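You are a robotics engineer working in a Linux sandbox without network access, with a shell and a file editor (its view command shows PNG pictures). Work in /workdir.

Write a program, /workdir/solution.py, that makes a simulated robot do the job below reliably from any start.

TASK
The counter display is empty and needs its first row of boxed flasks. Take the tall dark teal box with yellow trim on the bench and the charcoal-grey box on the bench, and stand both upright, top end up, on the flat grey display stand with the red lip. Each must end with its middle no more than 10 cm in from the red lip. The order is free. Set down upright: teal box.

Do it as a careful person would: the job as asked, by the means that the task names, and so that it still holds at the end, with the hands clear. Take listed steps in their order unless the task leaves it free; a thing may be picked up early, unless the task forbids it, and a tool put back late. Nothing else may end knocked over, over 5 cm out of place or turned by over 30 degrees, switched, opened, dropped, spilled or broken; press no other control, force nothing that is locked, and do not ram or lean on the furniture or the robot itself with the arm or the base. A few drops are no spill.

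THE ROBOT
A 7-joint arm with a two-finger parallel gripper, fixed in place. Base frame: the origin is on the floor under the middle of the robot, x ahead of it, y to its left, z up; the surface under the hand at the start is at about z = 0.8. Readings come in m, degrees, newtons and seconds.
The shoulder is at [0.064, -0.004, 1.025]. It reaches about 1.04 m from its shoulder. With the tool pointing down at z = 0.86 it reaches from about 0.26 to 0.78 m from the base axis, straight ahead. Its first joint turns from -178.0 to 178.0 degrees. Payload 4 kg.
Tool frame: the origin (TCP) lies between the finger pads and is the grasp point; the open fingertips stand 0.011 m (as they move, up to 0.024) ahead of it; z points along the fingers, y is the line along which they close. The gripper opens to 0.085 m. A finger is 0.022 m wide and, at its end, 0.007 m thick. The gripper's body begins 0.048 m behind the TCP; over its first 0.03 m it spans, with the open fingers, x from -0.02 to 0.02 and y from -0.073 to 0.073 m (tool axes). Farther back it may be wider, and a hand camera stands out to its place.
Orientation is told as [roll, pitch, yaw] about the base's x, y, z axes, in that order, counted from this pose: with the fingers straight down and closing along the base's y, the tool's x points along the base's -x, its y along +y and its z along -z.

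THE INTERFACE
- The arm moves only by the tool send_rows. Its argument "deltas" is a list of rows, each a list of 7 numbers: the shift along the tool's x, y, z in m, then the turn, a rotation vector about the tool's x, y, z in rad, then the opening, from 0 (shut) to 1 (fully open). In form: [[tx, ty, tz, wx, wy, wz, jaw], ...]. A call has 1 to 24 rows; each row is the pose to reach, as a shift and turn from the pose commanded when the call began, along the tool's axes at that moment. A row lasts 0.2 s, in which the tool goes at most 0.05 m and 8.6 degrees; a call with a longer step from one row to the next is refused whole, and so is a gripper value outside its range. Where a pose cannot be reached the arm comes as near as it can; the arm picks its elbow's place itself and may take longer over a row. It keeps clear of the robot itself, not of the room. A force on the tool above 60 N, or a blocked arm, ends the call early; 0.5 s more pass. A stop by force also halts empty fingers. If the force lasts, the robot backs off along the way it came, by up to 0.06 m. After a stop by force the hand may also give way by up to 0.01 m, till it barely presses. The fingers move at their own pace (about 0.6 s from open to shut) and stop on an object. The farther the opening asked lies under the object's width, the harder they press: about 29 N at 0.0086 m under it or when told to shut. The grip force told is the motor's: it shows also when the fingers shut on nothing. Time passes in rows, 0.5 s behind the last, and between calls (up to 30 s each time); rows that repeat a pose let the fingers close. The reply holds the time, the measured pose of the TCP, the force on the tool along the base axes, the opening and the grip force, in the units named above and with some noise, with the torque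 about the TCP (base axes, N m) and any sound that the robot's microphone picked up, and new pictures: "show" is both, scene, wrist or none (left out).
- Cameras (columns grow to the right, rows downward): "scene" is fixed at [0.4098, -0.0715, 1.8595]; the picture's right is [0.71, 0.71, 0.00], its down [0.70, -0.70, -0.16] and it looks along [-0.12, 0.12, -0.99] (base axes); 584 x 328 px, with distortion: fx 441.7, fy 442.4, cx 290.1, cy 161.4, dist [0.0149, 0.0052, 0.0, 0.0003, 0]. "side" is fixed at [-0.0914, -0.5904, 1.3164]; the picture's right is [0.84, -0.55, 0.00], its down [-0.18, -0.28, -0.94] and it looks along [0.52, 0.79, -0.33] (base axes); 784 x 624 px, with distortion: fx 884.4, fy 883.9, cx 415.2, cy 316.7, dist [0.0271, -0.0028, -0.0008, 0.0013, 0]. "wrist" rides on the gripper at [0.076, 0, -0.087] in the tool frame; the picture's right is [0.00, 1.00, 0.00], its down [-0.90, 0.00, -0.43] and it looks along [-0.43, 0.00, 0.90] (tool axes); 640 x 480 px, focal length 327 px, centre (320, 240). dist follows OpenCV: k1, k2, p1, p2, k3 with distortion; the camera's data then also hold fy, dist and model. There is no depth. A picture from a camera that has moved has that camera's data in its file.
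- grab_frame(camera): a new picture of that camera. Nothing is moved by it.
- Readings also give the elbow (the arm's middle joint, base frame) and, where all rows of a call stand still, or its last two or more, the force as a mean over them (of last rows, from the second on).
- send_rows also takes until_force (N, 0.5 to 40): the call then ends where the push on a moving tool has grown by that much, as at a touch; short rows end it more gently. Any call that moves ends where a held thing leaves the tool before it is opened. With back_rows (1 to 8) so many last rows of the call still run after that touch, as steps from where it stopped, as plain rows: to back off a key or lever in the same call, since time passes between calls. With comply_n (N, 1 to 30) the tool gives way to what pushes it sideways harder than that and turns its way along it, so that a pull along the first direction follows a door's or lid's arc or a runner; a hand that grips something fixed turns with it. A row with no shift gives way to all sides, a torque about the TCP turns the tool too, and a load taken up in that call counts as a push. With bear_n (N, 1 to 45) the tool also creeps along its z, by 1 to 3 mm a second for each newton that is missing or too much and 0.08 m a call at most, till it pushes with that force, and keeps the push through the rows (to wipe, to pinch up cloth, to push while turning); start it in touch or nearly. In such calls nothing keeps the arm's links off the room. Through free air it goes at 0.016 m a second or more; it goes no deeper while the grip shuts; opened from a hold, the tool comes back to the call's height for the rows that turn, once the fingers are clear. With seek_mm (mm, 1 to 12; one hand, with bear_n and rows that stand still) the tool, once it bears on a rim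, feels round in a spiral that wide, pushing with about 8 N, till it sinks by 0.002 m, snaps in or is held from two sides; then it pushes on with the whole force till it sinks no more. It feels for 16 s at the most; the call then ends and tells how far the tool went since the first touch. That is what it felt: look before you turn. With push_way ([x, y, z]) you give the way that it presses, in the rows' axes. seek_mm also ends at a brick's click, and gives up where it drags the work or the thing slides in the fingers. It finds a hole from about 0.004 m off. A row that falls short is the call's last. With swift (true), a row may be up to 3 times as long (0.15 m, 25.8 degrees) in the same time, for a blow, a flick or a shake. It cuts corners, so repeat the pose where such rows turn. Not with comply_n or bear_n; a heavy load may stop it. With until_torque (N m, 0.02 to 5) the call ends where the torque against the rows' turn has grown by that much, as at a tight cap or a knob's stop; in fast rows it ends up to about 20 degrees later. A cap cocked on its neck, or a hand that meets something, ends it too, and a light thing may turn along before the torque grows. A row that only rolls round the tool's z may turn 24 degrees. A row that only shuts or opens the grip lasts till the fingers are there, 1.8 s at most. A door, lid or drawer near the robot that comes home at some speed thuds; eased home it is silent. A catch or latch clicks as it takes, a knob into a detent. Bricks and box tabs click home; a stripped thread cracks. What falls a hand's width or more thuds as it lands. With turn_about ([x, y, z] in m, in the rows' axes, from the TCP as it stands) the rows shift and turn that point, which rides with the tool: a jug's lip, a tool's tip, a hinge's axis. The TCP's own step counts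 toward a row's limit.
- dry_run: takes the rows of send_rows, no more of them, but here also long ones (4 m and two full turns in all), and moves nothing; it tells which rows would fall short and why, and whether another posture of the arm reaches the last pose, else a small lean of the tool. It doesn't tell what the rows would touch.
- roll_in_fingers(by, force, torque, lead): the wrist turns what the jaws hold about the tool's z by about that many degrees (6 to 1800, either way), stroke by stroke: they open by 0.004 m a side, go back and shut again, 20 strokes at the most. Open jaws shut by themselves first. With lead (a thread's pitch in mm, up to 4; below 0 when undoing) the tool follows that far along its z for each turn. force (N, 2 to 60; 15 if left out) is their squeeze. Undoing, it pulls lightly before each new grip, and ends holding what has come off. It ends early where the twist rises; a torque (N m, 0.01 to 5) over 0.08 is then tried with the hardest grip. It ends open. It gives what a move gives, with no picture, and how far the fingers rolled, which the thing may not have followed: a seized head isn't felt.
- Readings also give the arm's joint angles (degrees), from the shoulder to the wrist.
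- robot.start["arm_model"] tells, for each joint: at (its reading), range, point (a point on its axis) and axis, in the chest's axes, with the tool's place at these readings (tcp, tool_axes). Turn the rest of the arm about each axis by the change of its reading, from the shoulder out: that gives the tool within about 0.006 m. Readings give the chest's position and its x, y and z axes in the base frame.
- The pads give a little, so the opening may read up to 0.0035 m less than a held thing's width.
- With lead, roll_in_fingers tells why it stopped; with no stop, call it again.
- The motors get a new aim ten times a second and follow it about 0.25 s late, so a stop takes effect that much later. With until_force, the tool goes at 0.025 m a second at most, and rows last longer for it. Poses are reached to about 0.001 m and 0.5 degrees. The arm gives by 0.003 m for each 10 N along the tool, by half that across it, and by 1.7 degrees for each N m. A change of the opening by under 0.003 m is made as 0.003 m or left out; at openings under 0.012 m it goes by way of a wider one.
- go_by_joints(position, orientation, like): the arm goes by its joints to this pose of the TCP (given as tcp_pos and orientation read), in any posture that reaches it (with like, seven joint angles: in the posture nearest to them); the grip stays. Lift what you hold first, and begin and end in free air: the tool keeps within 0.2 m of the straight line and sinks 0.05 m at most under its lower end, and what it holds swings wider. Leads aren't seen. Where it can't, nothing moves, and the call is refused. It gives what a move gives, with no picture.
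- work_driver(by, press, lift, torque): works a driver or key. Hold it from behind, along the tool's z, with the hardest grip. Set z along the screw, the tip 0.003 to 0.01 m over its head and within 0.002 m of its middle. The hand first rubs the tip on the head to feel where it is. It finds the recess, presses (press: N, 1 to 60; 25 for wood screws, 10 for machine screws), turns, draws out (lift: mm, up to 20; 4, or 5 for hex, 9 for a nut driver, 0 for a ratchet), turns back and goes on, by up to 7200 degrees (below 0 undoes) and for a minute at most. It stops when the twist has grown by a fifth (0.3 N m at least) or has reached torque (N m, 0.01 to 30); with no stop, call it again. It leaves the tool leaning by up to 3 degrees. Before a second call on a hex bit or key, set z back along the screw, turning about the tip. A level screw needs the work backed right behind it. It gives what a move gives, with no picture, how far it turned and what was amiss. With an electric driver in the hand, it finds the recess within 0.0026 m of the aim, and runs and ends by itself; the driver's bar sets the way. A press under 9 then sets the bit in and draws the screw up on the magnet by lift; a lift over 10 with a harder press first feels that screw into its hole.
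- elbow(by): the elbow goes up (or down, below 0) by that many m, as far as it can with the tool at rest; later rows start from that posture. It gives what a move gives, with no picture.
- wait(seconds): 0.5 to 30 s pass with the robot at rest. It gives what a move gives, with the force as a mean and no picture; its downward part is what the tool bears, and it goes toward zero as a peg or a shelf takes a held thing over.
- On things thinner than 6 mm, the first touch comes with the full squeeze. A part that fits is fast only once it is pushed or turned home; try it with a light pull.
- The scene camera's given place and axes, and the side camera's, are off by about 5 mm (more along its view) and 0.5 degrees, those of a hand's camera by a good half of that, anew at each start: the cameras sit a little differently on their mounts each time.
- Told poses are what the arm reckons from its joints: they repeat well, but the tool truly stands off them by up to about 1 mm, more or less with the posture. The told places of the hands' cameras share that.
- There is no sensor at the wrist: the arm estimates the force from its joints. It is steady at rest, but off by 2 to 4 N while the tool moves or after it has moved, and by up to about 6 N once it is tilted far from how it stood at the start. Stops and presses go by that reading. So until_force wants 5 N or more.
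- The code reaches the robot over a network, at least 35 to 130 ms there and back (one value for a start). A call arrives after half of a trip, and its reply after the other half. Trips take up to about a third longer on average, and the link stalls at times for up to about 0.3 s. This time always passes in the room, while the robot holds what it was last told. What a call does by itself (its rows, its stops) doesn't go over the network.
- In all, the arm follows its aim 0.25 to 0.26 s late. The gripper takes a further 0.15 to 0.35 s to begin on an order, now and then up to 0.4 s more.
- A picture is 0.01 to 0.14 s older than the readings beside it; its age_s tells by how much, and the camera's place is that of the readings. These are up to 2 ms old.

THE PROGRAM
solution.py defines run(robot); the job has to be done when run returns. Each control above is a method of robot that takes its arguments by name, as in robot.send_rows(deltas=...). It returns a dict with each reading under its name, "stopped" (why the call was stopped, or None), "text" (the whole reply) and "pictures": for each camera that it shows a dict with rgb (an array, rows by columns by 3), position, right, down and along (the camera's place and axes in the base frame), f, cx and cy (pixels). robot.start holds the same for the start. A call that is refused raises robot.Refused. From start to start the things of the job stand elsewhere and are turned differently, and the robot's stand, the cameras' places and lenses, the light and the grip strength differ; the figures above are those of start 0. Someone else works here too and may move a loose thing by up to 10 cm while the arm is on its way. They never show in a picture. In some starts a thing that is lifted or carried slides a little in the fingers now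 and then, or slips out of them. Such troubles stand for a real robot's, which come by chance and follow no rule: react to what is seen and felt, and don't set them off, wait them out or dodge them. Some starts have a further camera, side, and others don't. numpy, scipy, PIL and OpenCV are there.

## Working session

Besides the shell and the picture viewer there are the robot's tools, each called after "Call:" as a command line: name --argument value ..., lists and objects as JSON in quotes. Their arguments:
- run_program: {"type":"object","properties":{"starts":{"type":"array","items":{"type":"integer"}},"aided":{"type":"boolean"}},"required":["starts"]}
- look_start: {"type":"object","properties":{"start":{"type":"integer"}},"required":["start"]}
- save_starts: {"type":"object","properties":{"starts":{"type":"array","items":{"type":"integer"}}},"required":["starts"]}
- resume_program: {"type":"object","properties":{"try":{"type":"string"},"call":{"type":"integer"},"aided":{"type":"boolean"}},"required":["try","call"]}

Start 0 reads:
time_s: 0.0
tcp_pos: [0.3295, 0.3203, 1.0843]
orientation: [0.0, 0.0, 0.0]
wrist_force: [0.0, 0.0, 0.0]
moment: [0.0, 0.0, 0.0]
finger_gap: 0.0852
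grip_force: 0.2
joint angles: [49.0, 14.7, -1.0, 82.2, 0.2, 83.1, 130.0]
elbow: [0.134, 0.0769, 1.432]
chest position: [0.0, -0.0001, 1.0248]
chest axes: [[1.0, 0.0, 0.0], [0.0, 1.0, 0.0], [0.0, 0.0, 1.0]]
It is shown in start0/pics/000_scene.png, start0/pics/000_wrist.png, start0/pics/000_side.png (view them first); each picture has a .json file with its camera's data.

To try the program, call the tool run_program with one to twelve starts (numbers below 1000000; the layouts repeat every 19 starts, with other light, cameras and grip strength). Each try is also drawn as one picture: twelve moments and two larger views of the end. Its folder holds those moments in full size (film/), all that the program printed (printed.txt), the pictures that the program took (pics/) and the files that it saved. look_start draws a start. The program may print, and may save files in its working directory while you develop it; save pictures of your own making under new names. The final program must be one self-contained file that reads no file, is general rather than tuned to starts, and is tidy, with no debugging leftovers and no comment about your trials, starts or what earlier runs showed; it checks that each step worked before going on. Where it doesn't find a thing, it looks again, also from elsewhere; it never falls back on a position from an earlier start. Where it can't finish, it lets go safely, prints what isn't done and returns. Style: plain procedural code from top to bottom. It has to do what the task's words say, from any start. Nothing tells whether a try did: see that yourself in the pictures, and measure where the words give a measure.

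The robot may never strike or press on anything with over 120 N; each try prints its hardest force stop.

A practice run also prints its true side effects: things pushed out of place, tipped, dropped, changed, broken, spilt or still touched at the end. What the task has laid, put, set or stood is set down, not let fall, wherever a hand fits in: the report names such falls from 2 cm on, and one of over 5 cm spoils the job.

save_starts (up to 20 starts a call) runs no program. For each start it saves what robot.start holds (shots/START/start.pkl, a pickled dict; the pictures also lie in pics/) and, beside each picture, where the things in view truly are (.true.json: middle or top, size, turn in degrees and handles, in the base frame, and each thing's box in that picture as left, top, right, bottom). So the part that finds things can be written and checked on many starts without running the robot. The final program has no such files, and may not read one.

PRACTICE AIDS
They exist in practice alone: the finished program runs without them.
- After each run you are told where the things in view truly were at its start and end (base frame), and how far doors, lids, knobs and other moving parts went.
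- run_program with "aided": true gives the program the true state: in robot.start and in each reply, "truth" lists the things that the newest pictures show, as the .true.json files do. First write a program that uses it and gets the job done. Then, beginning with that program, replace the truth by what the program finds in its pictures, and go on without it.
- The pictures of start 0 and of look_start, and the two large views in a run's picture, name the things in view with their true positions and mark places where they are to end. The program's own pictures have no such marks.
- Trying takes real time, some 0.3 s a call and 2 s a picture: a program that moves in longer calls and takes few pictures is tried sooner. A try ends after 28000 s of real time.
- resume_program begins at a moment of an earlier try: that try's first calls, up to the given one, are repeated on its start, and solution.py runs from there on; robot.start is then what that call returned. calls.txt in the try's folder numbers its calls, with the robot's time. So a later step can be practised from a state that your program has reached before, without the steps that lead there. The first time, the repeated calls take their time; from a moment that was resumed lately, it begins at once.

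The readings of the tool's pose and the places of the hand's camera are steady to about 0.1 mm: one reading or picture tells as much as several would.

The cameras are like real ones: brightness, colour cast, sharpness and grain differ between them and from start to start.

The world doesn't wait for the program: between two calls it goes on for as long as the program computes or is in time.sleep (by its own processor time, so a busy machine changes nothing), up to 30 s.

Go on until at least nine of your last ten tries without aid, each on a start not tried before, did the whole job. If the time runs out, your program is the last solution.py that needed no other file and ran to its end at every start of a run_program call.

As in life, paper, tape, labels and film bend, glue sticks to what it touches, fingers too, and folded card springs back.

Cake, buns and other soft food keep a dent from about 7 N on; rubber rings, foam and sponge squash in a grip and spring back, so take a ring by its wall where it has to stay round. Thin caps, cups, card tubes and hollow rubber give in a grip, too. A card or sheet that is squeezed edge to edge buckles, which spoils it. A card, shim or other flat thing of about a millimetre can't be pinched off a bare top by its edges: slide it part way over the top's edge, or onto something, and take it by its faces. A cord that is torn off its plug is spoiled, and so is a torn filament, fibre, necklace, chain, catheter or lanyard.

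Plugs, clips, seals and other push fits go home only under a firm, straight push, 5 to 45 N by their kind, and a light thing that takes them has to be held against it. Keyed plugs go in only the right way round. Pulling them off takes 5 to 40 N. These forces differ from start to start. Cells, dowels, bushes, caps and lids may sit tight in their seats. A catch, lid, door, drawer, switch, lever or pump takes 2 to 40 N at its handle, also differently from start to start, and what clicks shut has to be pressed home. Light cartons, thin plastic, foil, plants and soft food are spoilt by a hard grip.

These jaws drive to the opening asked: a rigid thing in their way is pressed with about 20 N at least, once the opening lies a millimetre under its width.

```bash
cd /workdir; ls -laR . | head -50; cat start0/pics/*.json; nproc; python3 -V; pip list 2>/dev/null
```

```text
.:
total 16
drwxr-xr-x  4 agent agent 4096 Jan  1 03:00 .
drwxr-xr-x 22 root  root  4096 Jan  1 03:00 ..
drwxr-xr-x  2 agent agent 4096 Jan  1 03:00 pics
drwxr-xr-x  3 agent agent 4096 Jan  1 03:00 start0

./pics:
total 8
drwxr-xr-x 2 agent agent 4096 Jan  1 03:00 .
drwxr-xr-x 4 agent agent 4096 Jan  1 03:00 ..

./start0:
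total 12
drwxr-xr-x 3 agent agent 4096 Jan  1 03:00 .
drwxr-xr-x 4 agent agent 4096 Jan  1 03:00 ..
drwxr-xr-x 2 agent agent 4096 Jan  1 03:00 pics

./start0/pics:
total 1324
drwxr-xr-x 2 agent agent   4096 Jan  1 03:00 .
drwxr-xr-x 3 agent agent   4096 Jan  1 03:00 ..
-rw-r--r-- 1 agent agent    271 Jan  1  1970 000_scene.json
-rw-r--r-- 1 agent agent 247108 Jan  1  1970 000_scene.png
-rw-r--r-- 1 agent agent    279 Jan  1  1970 000_side.json
-rw-r--r-- 1 agent agent 699488 Jan  1  1970 000_side.png
-rw-r--r-- 1 agent agent    192 Jan  1  1970 000_wrist.json
-rw-r--r-- 1 agent agent 382639 Jan  1  1970 000_wrist.png
{"position": [0.4098, -0.0715, 1.8595], "right": [0.7054, 0.7088, 0.0], "down": [0.6991, -0.6958, -0.1647], "along": [-0.1168, 0.1162, -0.9863], "f": 441.7, "cx": 290.1, "cy": 161.4, "fy": 442.4, "dist": [0.0149, 0.0052, 0.0, 0.0003, 0], "model": "radial", "age_s": 0.08}{"position": [-0.0914, -0.5904, 1.3164], "right": [0.8354, -0.5496, 0.0], "down": [-0.1837, -0.2792, -0.9425], "along": [0.5181, 0.7874, -0.3342], "f": 884.4, "cx": 415.2, "cy": 316.7, "fy": 883.9, "dist": [0.0271, -0.0028, -0.0008, 0.0013, 0], "model": "radial", "age_s": 0.097}{"position": [0.253, 0.3212, 1.1716], "right": [0.0009, 1.0, 0.0], "down": [0.9026, -0.0008, 0.4306], "along": [0.4306, -0.0004, -0.9026], "f": 326.9, "cx": 320.0, "cy": 240.0, "age_s": 0.026}2
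Python 3.13.15
```

View /workdir/start0/pics/000_scene.png

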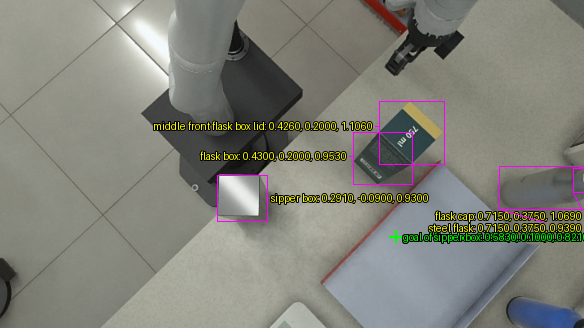

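View /workdir/start0/pics/000_wrist.png

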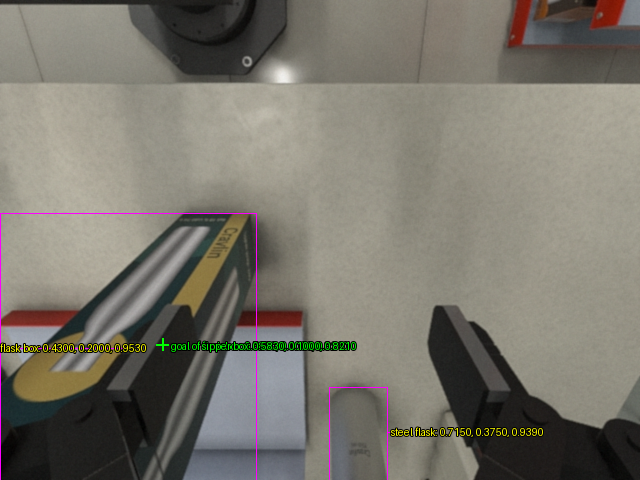

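View /workdir/start0/pics/000_side.png

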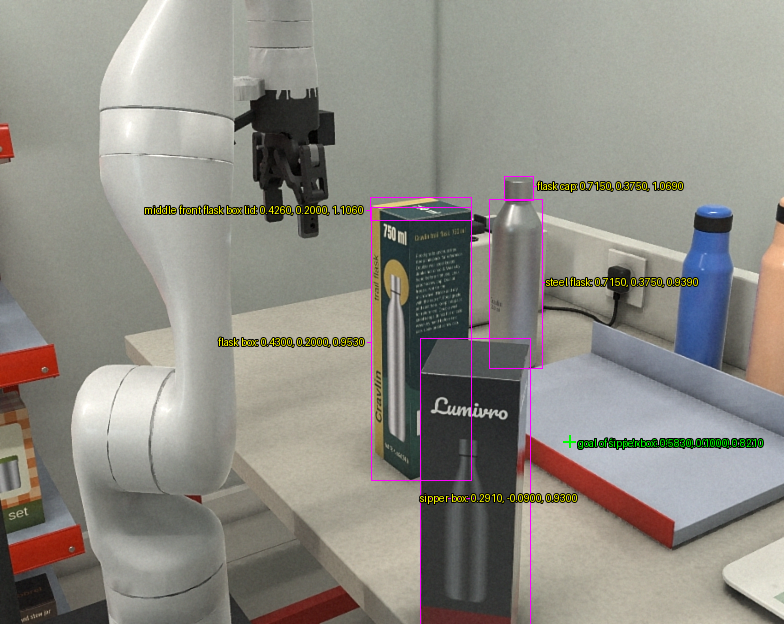

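Call:
save_starts --starts '[0,1,2,3,4,5,6,7,8,9,10,11,12,13,14,15,16,17,18]'

```text
shots/0: start.pkl, pics/000_scene.true.json, pics/000_wrist.true.json, pics/000_side.true.json
shots/1: start.pkl, pics/000_scene.true.json, pics/000_wrist.true.json, pics/000_side.true.json
shots/2: start.pkl, pics/000_scene.true.json, pics/000_wrist.true.json, pics/000_side.true.json
shots/3: start.pkl, pics/000_scene.true.json, pics/000_wrist.true.json, pics/000_side.true.json
shots/4: start.pkl, pics/000_scene.true.json, pics/000_wrist.true.json, pics/000_side.true.json
shots/5: start.pkl, pics/000_scene.true.json, pics/000_wrist.true.json, pics/000_side.true.json
shots/6: start.pkl, pics/000_scene.true.json, pics/000_wrist.true.json, pics/000_side.true.json
shots/7: start.pkl, pics/000_scene.true.json, pics/000_wrist.true.json, pics/000_side.true.json
shots/8: start.pkl, pics/000_scene.true.json, pics/000_wrist.true.json, pics/000_side.true.json
shots/9: start.pkl, pics/000_scene.true.json, pics/000_wrist.true.json, pics/000_side.true.json
shots/10: start.pkl, pics/000_scene.true.json, pics/000_wrist.true.json, pics/000_side.true.json
shots/11: start.pkl, pics/000_scene.true.json, pics/000_wrist.true.json, pics/000_side.true.json
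shots/12: start.pkl, pics/000_scene.true.json, pics/000_wrist.true.json, pics/000_side.true.json
shots/13: start.pkl, pics/000_scene.true.json, pics/000_wrist.true.json, pics/000_side.true.json
shots/14: start.pkl, pics/000_scene.true.json, pics/000_wrist.true.json, pics/000_side.true.json
shots/15: start.pkl, pics/000_scene.true.json, pics/000_wrist.true.json, pics/000_side.true.json
shots/16: start.pkl, pics/000_scene.true.json, pics/000_wrist.true.json, pics/000_side.true.json
shots/17: start.pkl, pics/000_scene.true.json, pics/000_wrist.true.json, pics/000_side.true.json
shots/18: start.pkl, pics/000_scene.true.json, pics/000_wrist.true.json, pics/000_side.true.json
```

```bash
cd /workdir; ls shots/0 shots/0/pics; cat shots/0/pics/*.true.json; python3 -c "
import pickle
d=pickle.load(open('shots/0/start.pkl','rb'))
for k,v in d.items():
    if k=='pictures':
        for c,p in v.items(): print(c,{a:(b if a!='rgb' else b.shape) for a,b in p.items()})
    else: print(k,repr(v))
"; python3 -c "
import cv2,scipy,numpy;print(cv2.__version__,scipy.__version__,numpy.__version__)
import matplotlib"
```

```text
shots/0:
pics
start.pkl

shots/0/pics:
000_scene.json
000_scene.png
000_scene.true.json
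000_side.json
000_side.png
000_side.true.json
000_wrist.json
000_wrist.png
000_wrist.true.json
{"time_s": 0.0, "things": [{"name": "flask box", "centre": [0.43, 0.2, 0.953], "size": [0.08, 0.08, 0.306], "yaw": -90.0, "tilt": 0, "foot_top_z": [0.8, 1.106], "box": [353, 132, 412, 184]}, {"name": "front of the counter display stand", "top": [0.583, 0.1, 0.821], "size": [0.094, 0.38], "yaw": 0.0}, {"name": "sipper box", "centre": [0.291, -0.09, 0.93], "size": [0.075, 0.075, 0.26], "yaw": -135.0, "tilt": 0, "foot_top_z": [0.8, 1.06], "box": [217, 175, 267, 221]}, {"name": "middle front flask box lid", "centre": [0.426, 0.2, 1.106], "handles": [[0.39, 0.2, 1.107]], "moves": "turns", "axis": [0.0, 1.0, 0.0], "pivot": [0.47, 0.2, 1.107], "now": -0.0, "shut_open": [0.0, 170.0], "box": [379, 101, 444, 164]}, {"name": "flask cap", "centre": [0.715, 0.375, 1.069], "size": [0.041, 0.041, 0.027], "yaw": -90.0, "tilt": 0, "foot_top_z": [1.056, 1.083], "box": [573, 168, 591, 192]}, {"name": "steel flask", "centre": [0.715, 0.375, 0.939], "size": [0.072, 0.072, 0.278], "yaw": -90.0, "tilt": 0, "foot_top_z": [0.8, 1.078], "box": [499, 166, 589, 209]}]}{"time_s": 0.0, "things": [{"name": "flask box", "centre": [0.43, 0.2, 0.953], "size": [0.08, 0.08, 0.306], "yaw": -90.0, "tilt": 0, "foot_top_z": [0.8, 1.106], "box": [371, 207, 471, 480]}, {"name": "front of the counter display stand", "top": [0.583, 0.1, 0.821], "size": [0.094, 0.38], "yaw": 0.0}, {"name": "sipper box", "centre": [0.291, -0.09, 0.93], "size": [0.075, 0.075, 0.26], "yaw": -135.0, "tilt": 0, "foot_top_z": [0.8, 1.06], "box": [420, 338, 530, 653]}, {"name": "middle front flask box lid", "centre": [0.426, 0.2, 1.106], "handles": [[0.39, 0.2, 1.107]], "moves": "turns", "axis": [0.0, 1.0, 0.0], "pivot": [0.47, 0.2, 1.107], "now":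 -0.0, "shut_open": [0.0, 170.0], "box": [370, 197, 471, 220]}, {"name": "flask cap", "centre": [0.715, 0.375, 1.069], "size": [0.041, 0.041, 0.027], "yaw": -90.0, "tilt": 0, "foot_top_z": [1.056, 1.083], "box": [504, 176, 533, 200]}, {"name": "steel flask", "centre": [0.715, 0.375, 0.939], "size": [0.072, 0.072, 0.278], "yaw": -90.0, "tilt": 0, "foot_top_z": [0.8, 1.078], "box": [489, 199, 542, 368]}]}{"time_s": 0.0, "things": [{"name": "flask box", "centre": [0.43, 0.2, 0.953], "size": [0.08, 0.08, 0.306], "yaw": -90.0, "tilt": 0, "foot_top_z": [0.8, 1.106], "box": [0, 213, 256, 480]}, {"name": "front of the counter display stand", "top": [0.583, 0.1, 0.821], "size": [0.094, 0.38], "yaw": 0.0}, {"name": "sipper box", "centre": [0.291, -0.09, 0.93], "size": [0.075, 0.075, 0.26], "yaw": -135.0, "tilt": 0, "foot_top_z": [0.8, 1.06]}, {"name": "middle front flask box lid", "centre": [0.426, 0.2, 1.106], "handles": [[0.39, 0.2, 1.107]], "moves": "turns", "axis": [0.0, 1.0, 0.0], "pivot": [0.47, 0.2, 1.107], "now": -0.0, "shut_open": [0.0, 170.0]}, {"name": "flask cap", "centre": [0.715, 0.375, 1.069], "size": [0.041, 0.041, 0.027], "yaw": -90.0, "tilt": 0, "foot_top_z": [1.056, 1.083]}, {"name": "steel flask", "centre": [0.715, 0.375, 0.939], "size": [0.072, 0.072, 0.278], "yaw": -90.0, "tilt": 0, "foot_top_z": [0.8, 1.078], "box": [329, 387, 387, 480]}]}stopped None
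text 'time_s: 0.0\ntcp_pos: [0.3295, 0.3203, 1.0843]\norientation: [0.0, 0.0, 0.0]\nwrist_force: [0.0, 0.0, 0.0]\nmoment: [0.0, 0.0, 0.0]\nfinger_gap: 0.0852\ngrip_force: 0.2\njoint angles: [49.0, 14.7, -1.0, 82.2, 0.2, 83.1, 130.0]\nelbow: [0.134, 0.0769, 1.432]\nchest position: [0.0, -0.0001, 1.0248]\nchest axes: [[1.0, 0.0, 0.0], [0.0, 1.0, 0.0], [0.0, 0.0, 1.0]]'
time_s 0.0
tcp_pos [0.3295, 0.3203, 1.0843]
orientation [0.0, 0.0, 0.0]
wrist_force [0.0, 0.0, 0.0]
moment [0.0, 0.0, 0.0]
finger_gap 0.0852
grip_force 0.2
joint angles [49.0, 14.7, -1.0, 82.2, 0.2, 83.1, 130.0]
elbow [0.134, 0.0769, 1.432]
chest position [0.0, -0.0001, 1.0248]
chest axes [[1.0, 0.0, 0.0], [0.0, 1.0, 0.0], [0.0, 0.0, 1.0]]
scene {'position': array([ 0.4098, -0.0715,  1.8595]), 'right': array([0.7054, 0.7088, 0.    ]), 'down': array([ 0.6991, -0.6958, -0.1647]), 'along': array([-0.1168,  0.1162, -0.9863]), 'f': 441.7, 'cx': 290.1, 'cy': 161.4, 'fy': 442.4, 'dist': array([0.0149, 0.0052, 0.    , 0.0003, 0.    ]), 'model': 'radial', 'age_s': 0.08, 'rgb': (328, 584, 3)}
wrist {'position': array([0.253 , 0.3212, 1.1716]), 'right': array([9.e-04, 1.e+00, 0.e+00]), 'down': array([ 9.026e-01, -8.000e-04,  4.306e-01]), 'along': array([ 4.306e-01, -4.000e-04, -9.026e-01]), 'f': 326.9, 'cx': 320.0, 'cy': 240.0, 'age_s': 0.026, 'rgb': (480, 640, 3)}
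side {'position': array([-0.0914, -0.5904,  1.3164]), 'right': array([ 0.8354, -0.5496,  0.    ]), 'down': array([-0.1837, -0.2792, -0.9425]), 'along': array([ 0.5181,  0.7874, -0.3342]), 'f': 884.4, 'cx': 415.2, 'cy': 316.7, 'fy': 883.9, 'dist': array([ 0.0271, -0.0028, -0.0008,  0.0013,  0.    ]), 'model': 'radial', 'age_s': 0.097, 'rgb': (624, 784, 3)}
arm_model {'at': [49.01, 14.71, -0.96, 82.24, 0.25, 83.06, 130.03], 'range': [[-175.0, 175.0], [-126.0, 126.0], [-175.0, 175.0], [2.0, 145.0], [-175.0, 175.0], [-117.0, 117.0], [-175.0, 175.0]], 'point': [[0.06, 0.0, -0.1284], [0.0641, -0.0035, 0.0], [0.1039, 0.0326, 0.2035], [0.134, 0.077, 0.407], [0.2622, 0.2396, 0.3818], [0.3297, 0.3202, 0.369], [0.3296, 0.3203, 0.2016]], 'axis': [[0.0, 0.0, 1.0], [-0.7549, 0.6559, 0.0], [-0.1665, -0.1916, -0.9672], [-0.7654, 0.6436, 0.0042], [-0.6385, -0.7601, 0.1209], [-0.7657, 0.6432, -0.0001], [0.0, 0.0001, 1.0]], 'slides': [False, False, False, False, False, False, False], 'tcp': [0.3296, 0.3203, 0.0595], 'tool_axes': [[-1.0, 0.0, 0.0], [0.0, 1.0, -0.0001], [0.0, -0.0001, -1.0]]}
4.12.0 1.16.1 2.3.5Traceback (most recent call last):
  File "<string>", line 3, in <module>
    import matplotlib
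ModuleNotFoundError: No module named 'matplotlib'
```

```bash
cd /workdir; cat > summ.py <<'E'
import pickle,json,sys,glob,numpy as np
for s in map(int,sys.argv[1:]):
    d=pickle.load(open(f'shots/{s}/start.pkl','rb'))
    t=json.load(open(f'shots/{s}/pics/000_scene.true.json'))
    print(s,d['tcp_pos'],d['orientation'],d['joint angles'],d['chest position'],list(d['pictures']))
    for c,p in d['pictures'].items(): print('    ',c,p['position'],p['along'],p['right'],p['f'],p['rgb'].shape)
    for th in t['things']:
        print('        ',{k:v for k,v in th.items() if k not in('box','moves','shut_open','handles')}, 'box' in th)
E
python3 summ.py $(seq 0 18)
```

```text
0 [0.3295, 0.3203, 1.0843] [0.0, 0.0, 0.0] [49.0, 14.7, -1.0, 82.2, 0.2, 83.1, 130.0] [0.0, -0.0001, 1.0248] ['scene', 'wrist', 'side']
     scene [ 0.4098 -0.0715  1.8595] [-0.1168  0.1162 -0.9863] [0.7054 0.7088 0.    ] 441.7 (328, 584, 3)
     wrist [0.253  0.3212 1.1716] [ 4.306e-01 -4.000e-04 -9.026e-01] [9.e-04 1.e+00 0.e+00] 326.9 (480, 640, 3)
     side [-0.0914 -0.5904  1.3164] [ 0.5181  0.7874 -0.3342] [ 0.8354 -0.5496  0.    ] 884.4 (624, 784, 3)
         {'name': 'flask box', 'centre': [0.43, 0.2, 0.953], 'size': [0.08, 0.08, 0.306], 'yaw': -90.0, 'tilt': 0, 'foot_top_z': [0.8, 1.106]} True
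         {'name': 'front of the counter display stand', 'top': [0.583, 0.1, 0.821], 'size': [0.094, 0.38], 'yaw': 0.0} False
         {'name': 'sipper box', 'centre': [0.291, -0.09, 0.93], 'size': [0.075, 0.075, 0.26], 'yaw': -135.0, 'tilt': 0, 'foot_top_z': [0.8, 1.06]} True
         {'name': 'middle front flask box lid', 'centre': [0.426, 0.2, 1.106], 'axis': [0.0, 1.0, 0.0], 'pivot': [0.47, 0.2, 1.107], 'now': -0.0} True
         {'name': 'flask cap', 'centre': [0.715, 0.375, 1.069], 'size': [0.041, 0.041, 0.027], 'yaw': -90.0, 'tilt': 0, 'foot_top_z': [1.056, 1.083]} True
         {'name': 'steel flask', 'centre': [0.715, 0.375, 0.939], 'size': [0.072, 0.072, 0.278], 'yaw': -90.0, 'tilt': 0, 'foot_top_z': [0.8, 1.078]} True
1 [0.3879, -0.2466, 1.1066] [-0.1, 0.0, 0.0] [-21.2, 13.3, 21.0, 80.8, -4.7, 86.8, -138.0] [0.0001, 0.0, 1.0248] ['scene', 'wrist', 'side']
     scene [0.3035 0.0166 1.9273] [ 0.0937  0.0516 -0.9943] [ 0.4827 -0.8758  0.    ] 277.5 (328, 584, 3)
     wrist [ 0.3112 -0.2456  1.1936] [ 0.4298 -0.     -0.9029] [-1.2e-03  1.0e+00 -6.0e-04] 326.9 (480, 640, 3)
     side [ 0.7923 -0.7282  1.2658] [-0.4669  0.8311 -0.3021] [0.8719 0.4898 0.    ] 812.8 (624, 784, 3)
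         {'name': 'flask box', 'centre': [0.48, 0.25, 0.953], 'size': [0.08, 0.08, 0.306], 'yaw': -90.0, 'tilt': 0, 'foot_top_z': [0.8, 1.106]} True
         {'name': 'front of the counter display stand', 'top': [0.633, 0.15, 0.821], 'size': [0.094, 0.38], 'yaw': 0.0} False
         {'name': 'sipper box', 'centre': [0.335, -0.108, 0.93], 'size': [0.075, 0.075, 0.26], 'yaw': -177.0, 'tilt': 0, 'foot_top_z': [0.8, 1.06]} True
         {'name': 'kitchen scale tare button', 'centre': [0.594, -0.25, 0.819], 'axis': [0.0, 0.0, -1.0], 'now': -0.0} False
         {'name': 'toothbrush pack', 'centre': [0.6, -0.429, 0.807], 'size': [0.078, 0.015, 0.232], 'yaw': 0.0, 'tilt': 90, 'foot_top_z': [0.8, 0.815]} True
         {'name': 'kitchen scale', 'centre': [0.68, -0.195, 0.809], 'size': [0.17, 0.22, 0.018], 'yaw': -90.0, 'tilt': 0, 'foot_top_z': [0.8, 0.818]} True
2 [0.4357, 0.0152, 1.1528] [0.0, -0.1, -0.1] [126.1, -34.0, 79.1, 79.2, 34.7, 105.0, 140.9] [-0.0001, 0.0003, 1.0247] ['scene', 'wrist', 'side']
     scene [0.4272 0.4079 2.1528] [ 0.0629 -0.2675 -0.9615] [-0.9734 -0.2289  0.    ] 441.7 (328, 584, 3)
     wrist [0.3602 0.0152 1.2401] [ 4.313e-01 -5.000e-04 -9.022e-01] [0.0039 1.     0.0013] 326.9 (480, 640, 3)
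     side [ 1.0764 -0.4136  1.2739] [-0.6893  0.628  -0.3612] [0.6734 0.7392 0.    ] 850.2 (624, 784, 3)
         {'name': 'flask box', 'centre': [0.53, 0.25, 0.953], 'size': [0.08, 0.08, 0.306], 'yaw': -90.0, 'tilt': 0, 'foot_top_z': [0.8, 1.106]} True
         {'name': 'front of the counter display stand', 'top': [0.683, 0.15, 0.821], 'size': [0.094, 0.38], 'yaw': 0.0} False
         {'name': 'sipper box', 'centre': [0.55, -0.052, 0.93], 'size': [0.075, 0.075, 0.26], 'yaw': -18.0, 'tilt': 0, 'foot_top_z': [0.8, 1.06]} True
         {'name': 'middle front flask box lid', 'centre': [0.526, 0.25, 1.106], 'axis': [0.0, 1.0, 0.0], 'pivot': [0.57, 0.25, 1.107], 'now': -0.0} True
3 [0.3432, 0.1542, 1.1553] [0.0, 0.0, 0.0] [15.8, 1.6, -12.9, 84.9, 0.4, 93.5, 151.3] [-0.0, -0.0, 1.0249] ['scene', 'wrist', 'side']
     scene [ 0.354  -0.1604  1.8244] [ 0.05    0.2318 -0.9715] [ 0.9776 -0.2107  0.    ] 405.4 (328, 584, 3)
     wrist [0.2668 0.1535 1.2426] [ 0.4306  0.0025 -0.9025] [-0.001   1.      0.0023] 326.9 (480, 640, 3)
     side [ 0.7686 -0.6998  1.1464] [-0.4345  0.8809 -0.1877] [0.8968 0.4424 0.    ] 871.0 (624, 784, 3)
         {'name': 'flask box', 'centre': [0.48, 0.2, 0.953], 'size': [0.08, 0.08, 0.306], 'yaw': -90.0, 'tilt': 0, 'foot_top_z': [0.8, 1.106]} True
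         {'name': 'front of the counter display stand', 'top': [0.633, 0.1, 0.821], 'size': [0.094, 0.38], 'yaw': 0.0} False
         {'name': 'sipper box', 'centre': [0.45, -0.128, 0.93], 'size': [0.075, 0.075, 0.26], 'yaw': -78.0, 'tilt': 0, 'foot_top_z': [0.8, 1.06]} True
         {'name': 'middle front flask box lid', 'centre': [0.476, 0.2, 1.106], 'axis': [0.0, 1.0, 0.0], 'pivot': [0.52, 0.2, 1.107], 'now': -0.0} True
4 [0.2115, 0.3107, 1.1817] [0.0, 0.1, 0.0] [64.3, 4.7, 0.6, 76.6, -0.2, 98.6, 116.3] [0.0001, 0.0001, 1.0248] ['scene', 'wrist', 'side']
     scene [ 0.6073 -0.1909  2.1409] [-0.2002  0.267  -0.9427] [0.8 0.6 0. ] 441.7 (328, 584, 3)
     wrist [0.1349 0.31   1.269 ] [ 0.4301  0.0012 -0.9027] [7.0e-04 1.0e+00 1.6e-03] 326.9 (480, 640, 3)
     side [ 0.7637 -0.9854  1.2093] [-0.2852  0.9393 -0.1909] [0.9568 0.2906 0.    ] 884.4 (624, 784, 3)
         {'name': 'flask box', 'centre': [0.43, 0.2, 0.953], 'size': [0.08, 0.08, 0.306], 'yaw': -90.0, 'tilt': 0, 'foot_top_z': [0.8, 1.106]} True
         {'name': 'front of the counter display stand', 'top': [0.583, 0.1, 0.821], 'size': [0.094, 0.38], 'yaw': 0.0} False
         {'name': 'sipper box', 'centre': [0.304, 0.182, 0.93], 'size': [0.075, 0.075, 0.26], 'yaw': 49.0, 'tilt': 0, 'foot_top_z': [0.8, 1.06]} True
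         {'name': 'middle front flask box lid', 'centre': [0.426, 0.2, 1.106], 'axis': [0.0, 1.0, 0.0], 'pivot': [0.47, 0.2, 1.107], 'now': -0.0} True
5 [0.4654, 0.1947, 1.1482] [0.0, 0.0, 0.0] [7.8, 21.5, -29.4, 63.8, 10.5, 97.1, 145.9] [-0.0001, 0.0001, 1.0247] ['scene', 'wrist', 'side']
     scene [ 0.5048 -0.0967  1.8814] [-0.1706  0.1247 -0.9774] [0.5899 0.8075 0.    ] 441.7 (328, 584, 3)
     wrist [0.3884 0.1944 1.2355] [ 4.292e-01  3.000e-04 -9.032e-01] [-1.5e-03  1.0e+00 -4.0e-04] 326.9 (480, 640, 3)
     side [0.4795 0.8493 1.3337] [-0.0399 -0.9001 -0.4339] [-0.999   0.0443  0.    ] 829.6 (624, 784, 3)
         {'name': 'flask box', 'centre': [0.48, 0.2, 0.953], 'size': [0.08, 0.08, 0.306], 'yaw': -90.0, 'tilt': 0, 'foot_top_z': [0.8, 1.106]} True
         {'name': 'front of the counter display stand', 'top': [0.633, 0.1, 0.821], 'size': [0.094, 0.38], 'yaw': 0.0} False
         {'name': 'sipper box', 'centre': [0.37, -0.176, 0.93], 'size': [0.075, 0.075, 0.26], 'yaw': 170.0, 'tilt': 0, 'foot_top_z': [0.8, 1.06]} True
         {'name': 'middle front flask box lid', 'centre': [0.476, 0.2, 1.106], 'axis': [0.0, 1.0, 0.0], 'pivot': [0.52, 0.2, 1.107], 'now': -0.0} True
         {'name': 'flask cap', 'centre': [0.765, 0.375, 1.069], 'size': [0.041, 0.041, 0.027], 'yaw': -90.0, 'tilt': 0, 'foot_top_z': [1.056, 1.083]} True
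         {'name': 'steel flask', 'centre': [0.765, 0.375, 0.939], 'size': [0.072, 0.072, 0.278], 'yaw': -90.0, 'tilt': 0, 'foot_top_z': [0.8, 1.078]} True
         {'name': 'counter display stand', 'centre': [0.72, 0.1, 0.836], 'size': [0.4, 0.276, 0.072], 'yaw': -90.0, 'tilt': 0, 'foot_top_z': [0.8, 0.872]} True
6 [0.337, 0.3095, 1.1762] [0.0, 0.0, 0.0] [48.5, 14.5, 0.7, 65.6, -0.2, 99.9, 132.1] [-0.0002, 0.0001, 1.0247] ['scene', 'wrist', 'side']
     scene [0.4401 0.2036 1.8339] [-0.0945 -0.099  -0.9906] [-0.7233  0.6905  0.    ] 342.3 (328, 584, 3)
     wrist [0.2597 0.3095 1.2637] [ 0.4301 -0.0022 -0.9028] [ 0.0012  1.     -0.0017] 326.9 (480, 640, 3)
     side [ 0.6554 -0.5992  1.2289] [-0.3699  0.8752 -0.3117] [0.9211 0.3893 0.    ] 806.3 (624, 784, 3)
         {'name': 'flask box', 'centre': [0.43, 0.25, 0.953], 'size': [0.08, 0.08, 0.306], 'yaw': -90.0, 'tilt': 0, 'foot_top_z': [0.8, 1.106]} True
         {'name': 'front of the counter display stand', 'top': [0.583, 0.15, 0.821], 'size': [0.094, 0.38], 'yaw': 0.0} False
         {'name': 'sipper box', 'centre': [0.395, 0.017, 0.93], 'size': [0.075, 0.075, 0.26], 'yaw': -26.0, 'tilt': 0, 'foot_top_z': [0.8, 1.06]} True
         {'name': 'middle front flask box lid', 'centre': [0.426, 0.25, 1.106], 'axis': [0.0, 1.0, 0.0], 'pivot': [0.47, 0.25, 1.107], 'now': -0.0} True
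         {'name': 'flask cap', 'centre': [0.715, 0.425, 1.069], 'size': [0.041, 0.041, 0.027], 'yaw': -90.0, 'tilt': 0, 'foot_top_z': [1.056, 1.083]} False
7 [0.3623, 0.1027, 1.1721] [0.2, 0.1, 0.1] [-50.2, 17.3, -92.4, 80.9, 17.3, 99.4, 140.8] [-0.0002, 0.0001, 1.0248] ['scene', 'wrist', 'side']
     scene [ 0.501  -0.0862  1.8321] [-0.1524  0.1596 -0.9753] [0.7232 0.6906 0.    ] 441.7 (328, 584, 3)
     wrist [0.2866 0.1031 1.2596] [ 0.428   0.0032 -0.9038] [-5.0e-04  1.0e+00  3.2e-03] 326.9 (480, 640, 3)
     side [ 1.0318 -0.4341  1.1889] [-0.7479  0.6204 -0.2361] [0.6384 0.7697 0.    ] 822.8 (624, 784, 3)
         {'name': 'flask box', 'centre': [0.43, 0.25, 0.953], 'size': [0.08, 0.08, 0.306], 'yaw': -90.0, 'tilt': 0, 'foot_top_z': [0.8, 1.106]} True
         {'name': 'front of the counter display stand', 'top': [0.583, 0.15, 0.821], 'size': [0.094, 0.38], 'yaw': 0.0} False
         {'name': 'sipper box', 'centre': [0.434, -0.099, 0.93], 'size': [0.075, 0.075, 0.26], 'yaw': 79.0, 'tilt': 0, 'foot_top_z': [0.8, 1.06]} True
         {'name': 'middle front flask box lid', 'centre': [0.426, 0.25, 1.106], 'axis': [0.0, 1.0, 0.0], 'pivot': [0.47, 0.25, 1.107], 'now': -0.0} True
8 [0.2995, 0.2274, 1.2021] [0.1, -0.1, -0.1] [43.4, 3.1, 0.1, 74.7, 0.0, 102.2, 136.6] [0.0001, 0.0, 1.0247] ['scene', 'wrist', 'side']
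     scene [ 0.3885 -0.1186  1.8422] [-0.0352  0.2006 -0.979 ] [0.9849 0.173  0.    ] 414.4 (328, 584, 3)
     wrist [0.2225 0.2266 1.2895] [ 4.309e-01  3.000e-04 -9.024e-01] [1.e-03 1.e+00 8.e-04] 326.9 (480, 640, 3)
     side [ 0.7944 -0.6574  1.2843] [-0.5007  0.7823 -0.3706] [0.8422 0.5391 0.    ] 841.5 (624, 784, 3)
         {'name': 'flask box', 'centre': [0.43, 0.15, 0.953], 'size': [0.08, 0.08, 0.306], 'yaw': -90.0, 'tilt': 0, 'foot_top_z': [0.8, 1.106]} True
         {'name': 'front of the counter display stand', 'top': [0.583, 0.05, 0.821], 'size': [0.094, 0.38], 'yaw': 0.0} False
         {'name': 'sipper box', 'centre': [0.397, -0.151, 0.93], 'size': [0.075, 0.075, 0.26], 'yaw': -150.0, 'tilt': 0, 'foot_top_z': [0.8, 1.06]} True
         {'name': 'middle front flask box lid', 'centre': [0.426, 0.15, 1.106], 'axis': [0.0, 1.0, 0.0], 'pivot': [0.47, 0.15, 1.107], 'now': -0.0} True
         {'name': 'flask cap', 'centre': [0.715, 0.325, 1.069], 'size': [0.041, 0.041, 0.027], 'yaw': -90.0, 'tilt': 0, 'foot_top_z': [1.056, 1.083]} True
9 [0.4259, 0.1725, 1.1848] [0.0, 0.0, -0.1] [6.1, 15.2, -27.8, 65.1, 7.2, 101.4, 148.3] [0.0001, 0.0001, 1.0248] ['scene', 'wrist', 'side']
     scene [ 0.4014 -0.0871  1.8073] [ 0.0534  0.157  -0.9862] [ 0.9467 -0.3221  0.    ] 441.7 (328, 584, 3)
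     wrist [0.3489 0.1727 1.2721] [ 4.300e-01 -3.000e-04 -9.029e-01] [1.e-03 1.e+00 1.e-04] 326.9 (480, 640, 3)
     side [ 0.9797 -0.5355  1.3005] [-0.576   0.7035 -0.4164] [0.7737 0.6335 0.    ] 803.5 (624, 784, 3)
         {'name': 'flask box', 'centre': [0.53, 0.15, 0.953], 'size': [0.08, 0.08, 0.306], 'yaw': -90.0, 'tilt': 0, 'foot_top_z': [0.8, 1.106]} True
         {'name': 'front of the counter display stand', 'top': [0.683, 0.05, 0.821], 'size': [0.094, 0.38], 'yaw': 0.0} False
         {'name': 'sipper box', 'centre': [0.534, -0.082, 0.93], 'size': [0.075, 0.075, 0.26], 'yaw': 81.0, 'tilt': 0, 'foot_top_z': [0.8, 1.06]} True
         {'name': 'middle front flask box lid', 'centre': [0.526, 0.15, 1.106], 'axis': [0.0, 1.0, 0.0], 'pivot': [0.57, 0.15, 1.107], 'now': -0.0} True
         {'name': 'flask cap', 'centre': [0.815, 0.325, 1.069], 'size': [0.041, 0.041, 0.027], 'yaw': -90.0, 'tilt': 0, 'foot_top_z': [1.056, 1.083]} False
10 [0.2501, 0.2809, 1.1647] [0.0, 0.0, 0.0] [55.2, 3.6, -0.5, 81.0, 0.0, 95.4, 124.3] [0.0001, -0.0, 1.0249] ['scene', 'wrist', 'side']
     scene [ 0.5528 -0.0864  1.8085] [-0.16    0.2784 -0.947 ] [0.867  0.4983 0.    ] 413.2 (328, 584, 3)
     wrist [0.1735 0.2804 1.2519] [ 0.4293 -0.     -0.9032] [-1.e-04  1.e+00 -0.e+00] 326.9 (480, 640, 3)
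     side [ 0.4003 -0.6178  1.3449] [-0.0085  0.9018 -0.432 ] [1.     0.0094 0.    ] 864.3 (624, 784, 3)
         {'name': 'flask box', 'centre': [0.48, 0.25, 0.953], 'size': [0.08, 0.08, 0.306], 'yaw': -90.0, 'tilt': 0, 'foot_top_z': [0.8, 1.106]} True
         {'name': 'front of the counter display stand', 'top': [0.633, 0.15, 0.821], 'size': [0.094, 0.38], 'yaw': 0.0} False
         {'name': 'sipper box', 'centre': [0.374, 0.235, 0.93], 'size': [0.075, 0.075, 0.26], 'yaw': -173.0, 'tilt': 0, 'foot_top_z': [0.8, 1.06]} True
         {'name': 'middle front flask box lid', 'centre': [0.476, 0.25, 1.106], 'axis': [0.0, 1.0, 0.0], 'pivot': [0.52, 0.25, 1.107], 'now': -0.0} True
11 [0.3574, -0.1178, 1.2003] [0.0, 0.0, 0.0] [-1.9, 1.1, 20.7, 77.1, -0.4, 101.8, -157.5] [0.0, 0.0002, 1.0248] ['scene', 'wrist', 'side']
     scene [0.7157 0.0657 1.8047] [-0.3595 -0.0488 -0.9319] [-0.1345  0.9909  0.    ] 343.8 (328, 584, 3)
     wrist [ 0.2804 -0.1175  1.2875] [ 0.4305 -0.0023 -0.9026] [ 4.0e-04  1.0e+00 -2.3e-03] 326.9 (480, 640, 3)
     side [ 1.0084 -0.4704  1.3168] [-0.6789  0.5963 -0.4285] [0.6599 0.7513 0.    ] 825.2 (624, 784, 3)
         {'name': 'flask box', 'centre': [0.48, 0.15, 0.953], 'size': [0.08, 0.08, 0.306], 'yaw': -90.0, 'tilt': 0, 'foot_top_z': [0.8, 1.106]} True
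         {'name': 'front of the counter display stand', 'top': [0.633, 0.05, 0.821], 'size': [0.094, 0.38], 'yaw': 0.0} False
         {'name': 'sipper box', 'centre': [0.383, -0.118, 0.93], 'size': [0.075, 0.075, 0.26], 'yaw': 78.0, 'tilt': 0, 'foot_top_z': [0.8, 1.06]} True
         {'name': 'middle front flask box lid', 'centre': [0.476, 0.15, 1.106], 'axis': [0.0, 1.0, 0.0], 'pivot': [0.52, 0.15, 1.107], 'now': -0.0} True
12 [0.3106, 0.2107, 1.1128] [-0.1, 0.2, -0.1] [33.8, 2.2, -6.3, 92.0, 0.2, 86.0, 139.8] [0.0001, -0.0001, 1.0247] ['scene', 'wrist', 'side']
     scene [0.5633 0.08   1.8486] [-0.2171 -0.0682 -0.9738] [-0.2998  0.954   0.    ] 351.2 (328, 584, 3)
     wrist [0.2344 0.2107 1.2003] [ 0.4287 -0.0028 -0.9035] [ 0.001   1.     -0.0025] 326.9 (480, 640, 3)
     side [ 1.0441 -0.4303  1.2752] [-0.7555  0.5545 -0.3491] [0.5917 0.8062 0.    ] 834.0 (624, 784, 3)
         {'name': 'flask box', 'centre': [0.43, 0.2, 0.953], 'size': [0.08, 0.08, 0.306], 'yaw': -90.0, 'tilt': 0, 'foot_top_z': [0.8, 1.106]} True
         {'name': 'front of the counter display stand', 'top': [0.583, 0.1, 0.821], 'size': [0.094, 0.38], 'yaw': 0.0} False
         {'name': 'sipper box', 'centre': [0.403, -0.16, 0.93], 'size': [0.075, 0.075, 0.26], 'yaw': 79.0, 'tilt': 0, 'foot_top_z': [0.8, 1.06]} True
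         {'name': 'middle front flask box lid', 'centre': [0.426, 0.2, 1.106], 'axis': [0.0, 1.0, 0.0], 'pivot': [0.47, 0.2, 1.107], 'now': -0.0} True
13 [0.374, -0.2454, 1.1682] [0.0, 0.0, 0.0] [-26.3, 11.7, 16.0, 71.1, -3.2, 97.6, -138.5] [-0.0001, 0.0, 1.0249] ['scene', 'wrist', 'side']
     scene [0.2796 0.102  1.8758] [ 0.1554 -0.0958 -0.9832] [-0.5249 -0.8512  0.    ] 372.9 (328, 584, 3)
     wrist [ 0.2982 -0.2448  1.2555] [ 0.4317 -0.0016 -0.902 ] [-0.001   1.     -0.0022] 326.9 (480, 640, 3)
     side [0.5195 0.8175 1.3156] [-0.0966 -0.9052 -0.4138] [-0.9944  0.1061  0.    ] 822.9 (624, 784, 3)
         {'name': 'flask box', 'centre': [0.53, 0.15, 0.953], 'size': [0.08, 0.08, 0.306], 'yaw': -90.0, 'tilt': 0, 'foot_top_z': [0.8, 1.106]} True
         {'name': 'front of the counter display stand', 'top': [0.683, 0.05, 0.821], 'size': [0.094, 0.38], 'yaw': 0.0} False
         {'name': 'sipper box', 'centre': [0.397, 0.152, 0.93], 'size': [0.075, 0.075, 0.26], 'yaw': -163.0, 'tilt': 0, 'foot_top_z': [0.8, 1.06]} True
         {'name': 'middle front flask box lid', 'centre': [0.526, 0.15, 1.106], 'axis': [0.0, 1.0, 0.0], 'pivot': [0.57, 0.15, 1.107], 'now': -0.0} True
14 [0.4584, 0.0293, 1.1173] [0.0, 0.1, 0.0] [-40.6, 24.1, -69.7, 78.6, 22.5, 92.4, 153.6] [-0.0001, -0.0001, 1.0249] ['scene', 'wrist', 'side']
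     scene [0.3182 0.2143 1.8434] [ 0.0772 -0.1756 -0.9814] [-0.9155 -0.4024  0.    ] 441.7 (328, 584, 3)
     wrist [0.3825 0.0286 1.2045] [ 0.4296 -0.0031 -0.9031] [ 0.0016  1.     -0.0027] 326.9 (480, 640, 3)
     side [ 0.0482 -0.9957  1.2867] [ 0.296   0.9256 -0.236 ] [ 0.9525 -0.3046  0.    ] 884.4 (624, 784, 3)
         {'name': 'flask box', 'centre': [0.48, 0.2, 0.953], 'size': [0.08, 0.08, 0.306], 'yaw': -90.0, 'tilt': 0, 'foot_top_z': [0.8, 1.106]} True
         {'name': 'front of the counter display stand', 'top': [0.633, 0.1, 0.821], 'size': [0.094, 0.38], 'yaw': 0.0} False
         {'name': 'sipper box', 'centre': [0.385, -0.014, 0.93], 'size': [0.075, 0.075, 0.26], 'yaw': -7.0, 'tilt': 0, 'foot_top_z': [0.8, 1.06]} True
         {'name': 'middle front flask box lid', 'centre': [0.476, 0.2, 1.106], 'axis': [0.0, 1.0, 0.0], 'pivot': [0.52, 0.2, 1.107], 'now': -0.0} True
         {'name': 'counter display stand', 'centre': [0.72, 0.1, 0.836], 'size': [0.4, 0.276, 0.072], 'yaw': -90.0, 'tilt': 0, 'foot_top_z': [0.8, 0.872]} True
15 [0.2867, -0.2436, 1.1258] [0.0, 0.0, 0.0] [-47.2, 2.5, 0.1, 89.2, 0.0, 88.2, -132.7] [0.0, 0.0, 1.0248] ['scene', 'wrist', 'side']
     scene [0.2851 0.1137 1.8493] [ 0.2191 -0.0963 -0.9709] [-0.4024 -0.9155  0.    ] 429.0 (328, 584, 3)
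     wrist [ 0.2096 -0.2432  1.2133] [ 0.4296 -0.0012 -0.903 ] [ 1.0e-04  1.0e+00 -1.3e-03] 326.9 (480, 640, 3)
     side [ 1.105  -0.5342  1.2933] [-0.7028  0.6167 -0.3546] [0.6596 0.7517 0.    ] 811.6 (624, 784, 3)
         {'name': 'flask box', 'centre': [0.53, 0.2, 0.953], 'size': [0.08, 0.08, 0.306], 'yaw': -90.0, 'tilt': 0, 'foot_top_z': [0.8, 1.106]} True
         {'name': 'front of the counter display stand', 'top': [0.683, 0.1, 0.821], 'size': [0.094, 0.38], 'yaw': 0.0} False
         {'name': 'sipper box', 'centre': [0.518, -0.222, 0.93], 'size': [0.075, 0.075, 0.26], 'yaw': -9.0, 'tilt': 0, 'foot_top_z': [0.8, 1.06]} True
16 [0.3789, 0.2604, 1.1688] [0.0, 0.0, 0.0] [37.4, 13.9, -2.3, 67.9, 0.6, 98.2, 140.5] [-0.0, 0.0, 1.0247] ['scene', 'wrist', 'side']
     scene [0.3437 0.1179 1.8105] [ 0.1107 -0.0906 -0.9897] [-0.6337 -0.7736  0.    ] 441.7 (328, 584, 3)
     wrist [0.3019 0.2609 1.2561] [ 0.4306 -0.0013 -0.9026] [-0.0015  1.     -0.0021] 326.9 (480, 640, 3)
     side [ 0.7615 -0.6029  1.3437] [-0.3887  0.7902 -0.4739] [0.8973 0.4414 0.    ] 771.1 (624, 784, 3)
         {'name': 'flask box', 'centre': [0.48, 0.15, 0.953], 'size': [0.08, 0.08, 0.306], 'yaw': -90.0, 'tilt': 0, 'foot_top_z': [0.8, 1.106]} True
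         {'name': 'front of the counter display stand', 'top': [0.633, 0.05, 0.821], 'size': [0.094, 0.38], 'yaw': 0.0} False
         {'name': 'sipper box', 'centre': [0.49, -0.043, 0.93], 'size': [0.075, 0.075, 0.26], 'yaw': -51.0, 'tilt': 0, 'foot_top_z': [0.8, 1.06]} True
         {'name': 'middle front flask box lid', 'centre': [0.476, 0.15, 1.106], 'axis': [0.0, 1.0, 0.0], 'pivot': [0.52, 0.15, 1.107], 'now': -0.0} True
         {'name': 'flask cap', 'centre': [0.765, 0.325, 1.069], 'size': [0.041, 0.041, 0.027], 'yaw': -90.0, 'tilt': 0, 'foot_top_z': [1.056, 1.083]} True
17 [0.3767, -0.0066, 1.2074] [0.0, -0.1, -0.1] [110.8, -27.6, 68.9, 77.0, 27.7, 111.1, 146.3] [0.0001, -0.0, 1.0248] ['scene', 'wrist', 'side']
     scene [0.2767 0.2755 1.8439] [ 0.1722 -0.197  -0.9652] [-0.753 -0.658  0.   ] 441.7 (328, 584, 3)
     wrist [ 0.3008 -0.0063  1.2943] [ 4.330e-01  6.000e-04 -9.014e-01] [0.001  1.     0.0011] 326.9 (480, 640, 3)
     side [ 0.3295 -0.7619  1.1549] [-0.0403  0.9808 -0.191 ] [0.9992 0.041  0.    ] 884.4 (624, 784, 3)
         {'name': 'flask box', 'centre': [0.43, 0.2, 0.953], 'size': [0.08, 0.08, 0.306], 'yaw': -90.0, 'tilt': 0, 'foot_top_z': [0.8, 1.106]} True
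         {'name': 'front of the counter display stand', 'top': [0.583, 0.1, 0.821], 'size': [0.094, 0.38], 'yaw': 0.0} False
         {'name': 'sipper box', 'centre': [0.328, -0.092, 0.93], 'size': [0.075, 0.075, 0.26], 'yaw': -15.0, 'tilt': 0, 'foot_top_z': [0.8, 1.06]} True
         {'name': 'middle front flask box lid', 'centre': [0.426, 0.2, 1.106], 'axis': [0.0, 1.0, 0.0], 'pivot': [0.47, 0.2, 1.107], 'now': -0.0} True
18 [0.2616, 0.2707, 1.2048] [0.1, -0.1, 0.0] [57.9, 4.0, 5.4, 73.2, -0.4, 102.7, 127.3] [-0.0, -0.0001, 1.0249] ['scene', 'wrist', 'side']
     scene [0.1379 0.1086 1.8195] [ 0.4074 -0.0085 -0.9132] [-0.0208 -0.9998  0.    ] 441.7 (328, 584, 3)
     wrist [0.1842 0.2698 1.2922] [ 0.4313  0.0013 -0.9022] [8.0e-04 1.0e+00 1.8e-03] 326.9 (480, 640, 3)
     side [ 0.7156 -0.667   1.1542] [-0.3751  0.9027 -0.2108] [0.9235 0.3837 0.    ] 817.1 (624, 784, 3)
         {'name': 'flask box', 'centre': [0.48, 0.2, 0.953], 'size': [0.08, 0.08, 0.306], 'yaw': -90.0, 'tilt': 0, 'foot_top_z': [0.8, 1.106]} True
         {'name': 'front of the counter display stand', 'top': [0.633, 0.1, 0.821], 'size': [0.094, 0.38], 'yaw': 0.0} False
         {'name': 'sipper box', 'centre': [0.367, 0.052, 0.93], 'size': [0.075, 0.075, 0.26], 'yaw': 151.0, 'tilt': 0, 'foot_top_z': [0.8, 1.06]} True
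         {'name': 'middle front flask box lid', 'centre': [0.476, 0.2, 1.106], 'axis': [0.0, 1.0, 0.0], 'pivot': [0.52, 0.2, 1.107], 'now': -0.0} True
```

```bash
cd /workdir; mkdir -p v; cat > mont.py <<'E'
import pickle,sys,numpy as np,cv2
cam=sys.argv[1]; out=sys.argv[2]; W=int(sys.argv[3]); nc=int(sys.argv[4])
ims=[]
for s in map(int,sys.argv[5:]):
    d=pickle.load(open(f'shots/{s}/start.pkl','rb'))
    if cam not in d['pictures']: continue
    im=d['pictures'][cam]['rgb'][:,:,::-1]
    im=cv2.resize(im,(W,int(W*im.shape[0]/im.shape[1])),interpolation=cv2.INTER_AREA).copy()
    cv2.putText(im,str(s),(5,22),0,0.8,(0,255,255),2)
    ims.append(im)
H=max(i.shape[0] for i in ims)
ims=[np.pad(i,((0,H-i.shape[0]),(0,0),(0,0))) for i in ims]
while len(ims)%nc: ims.append(ims[0]*0)
cv2.imwrite(out,np.vstack([np.hstack(ims[i:i+nc]) for i in range(0,len(ims),nc)]))
E
python3 mont.py scene v/scene.png 480 4 $(seq 0 18); python3 mont.py side v/side.png 400 5 $(seq 0 18); python3 mont.py wrist v/wrist.png 400 5 $(seq 0 18)
```

```text
(no output)
```

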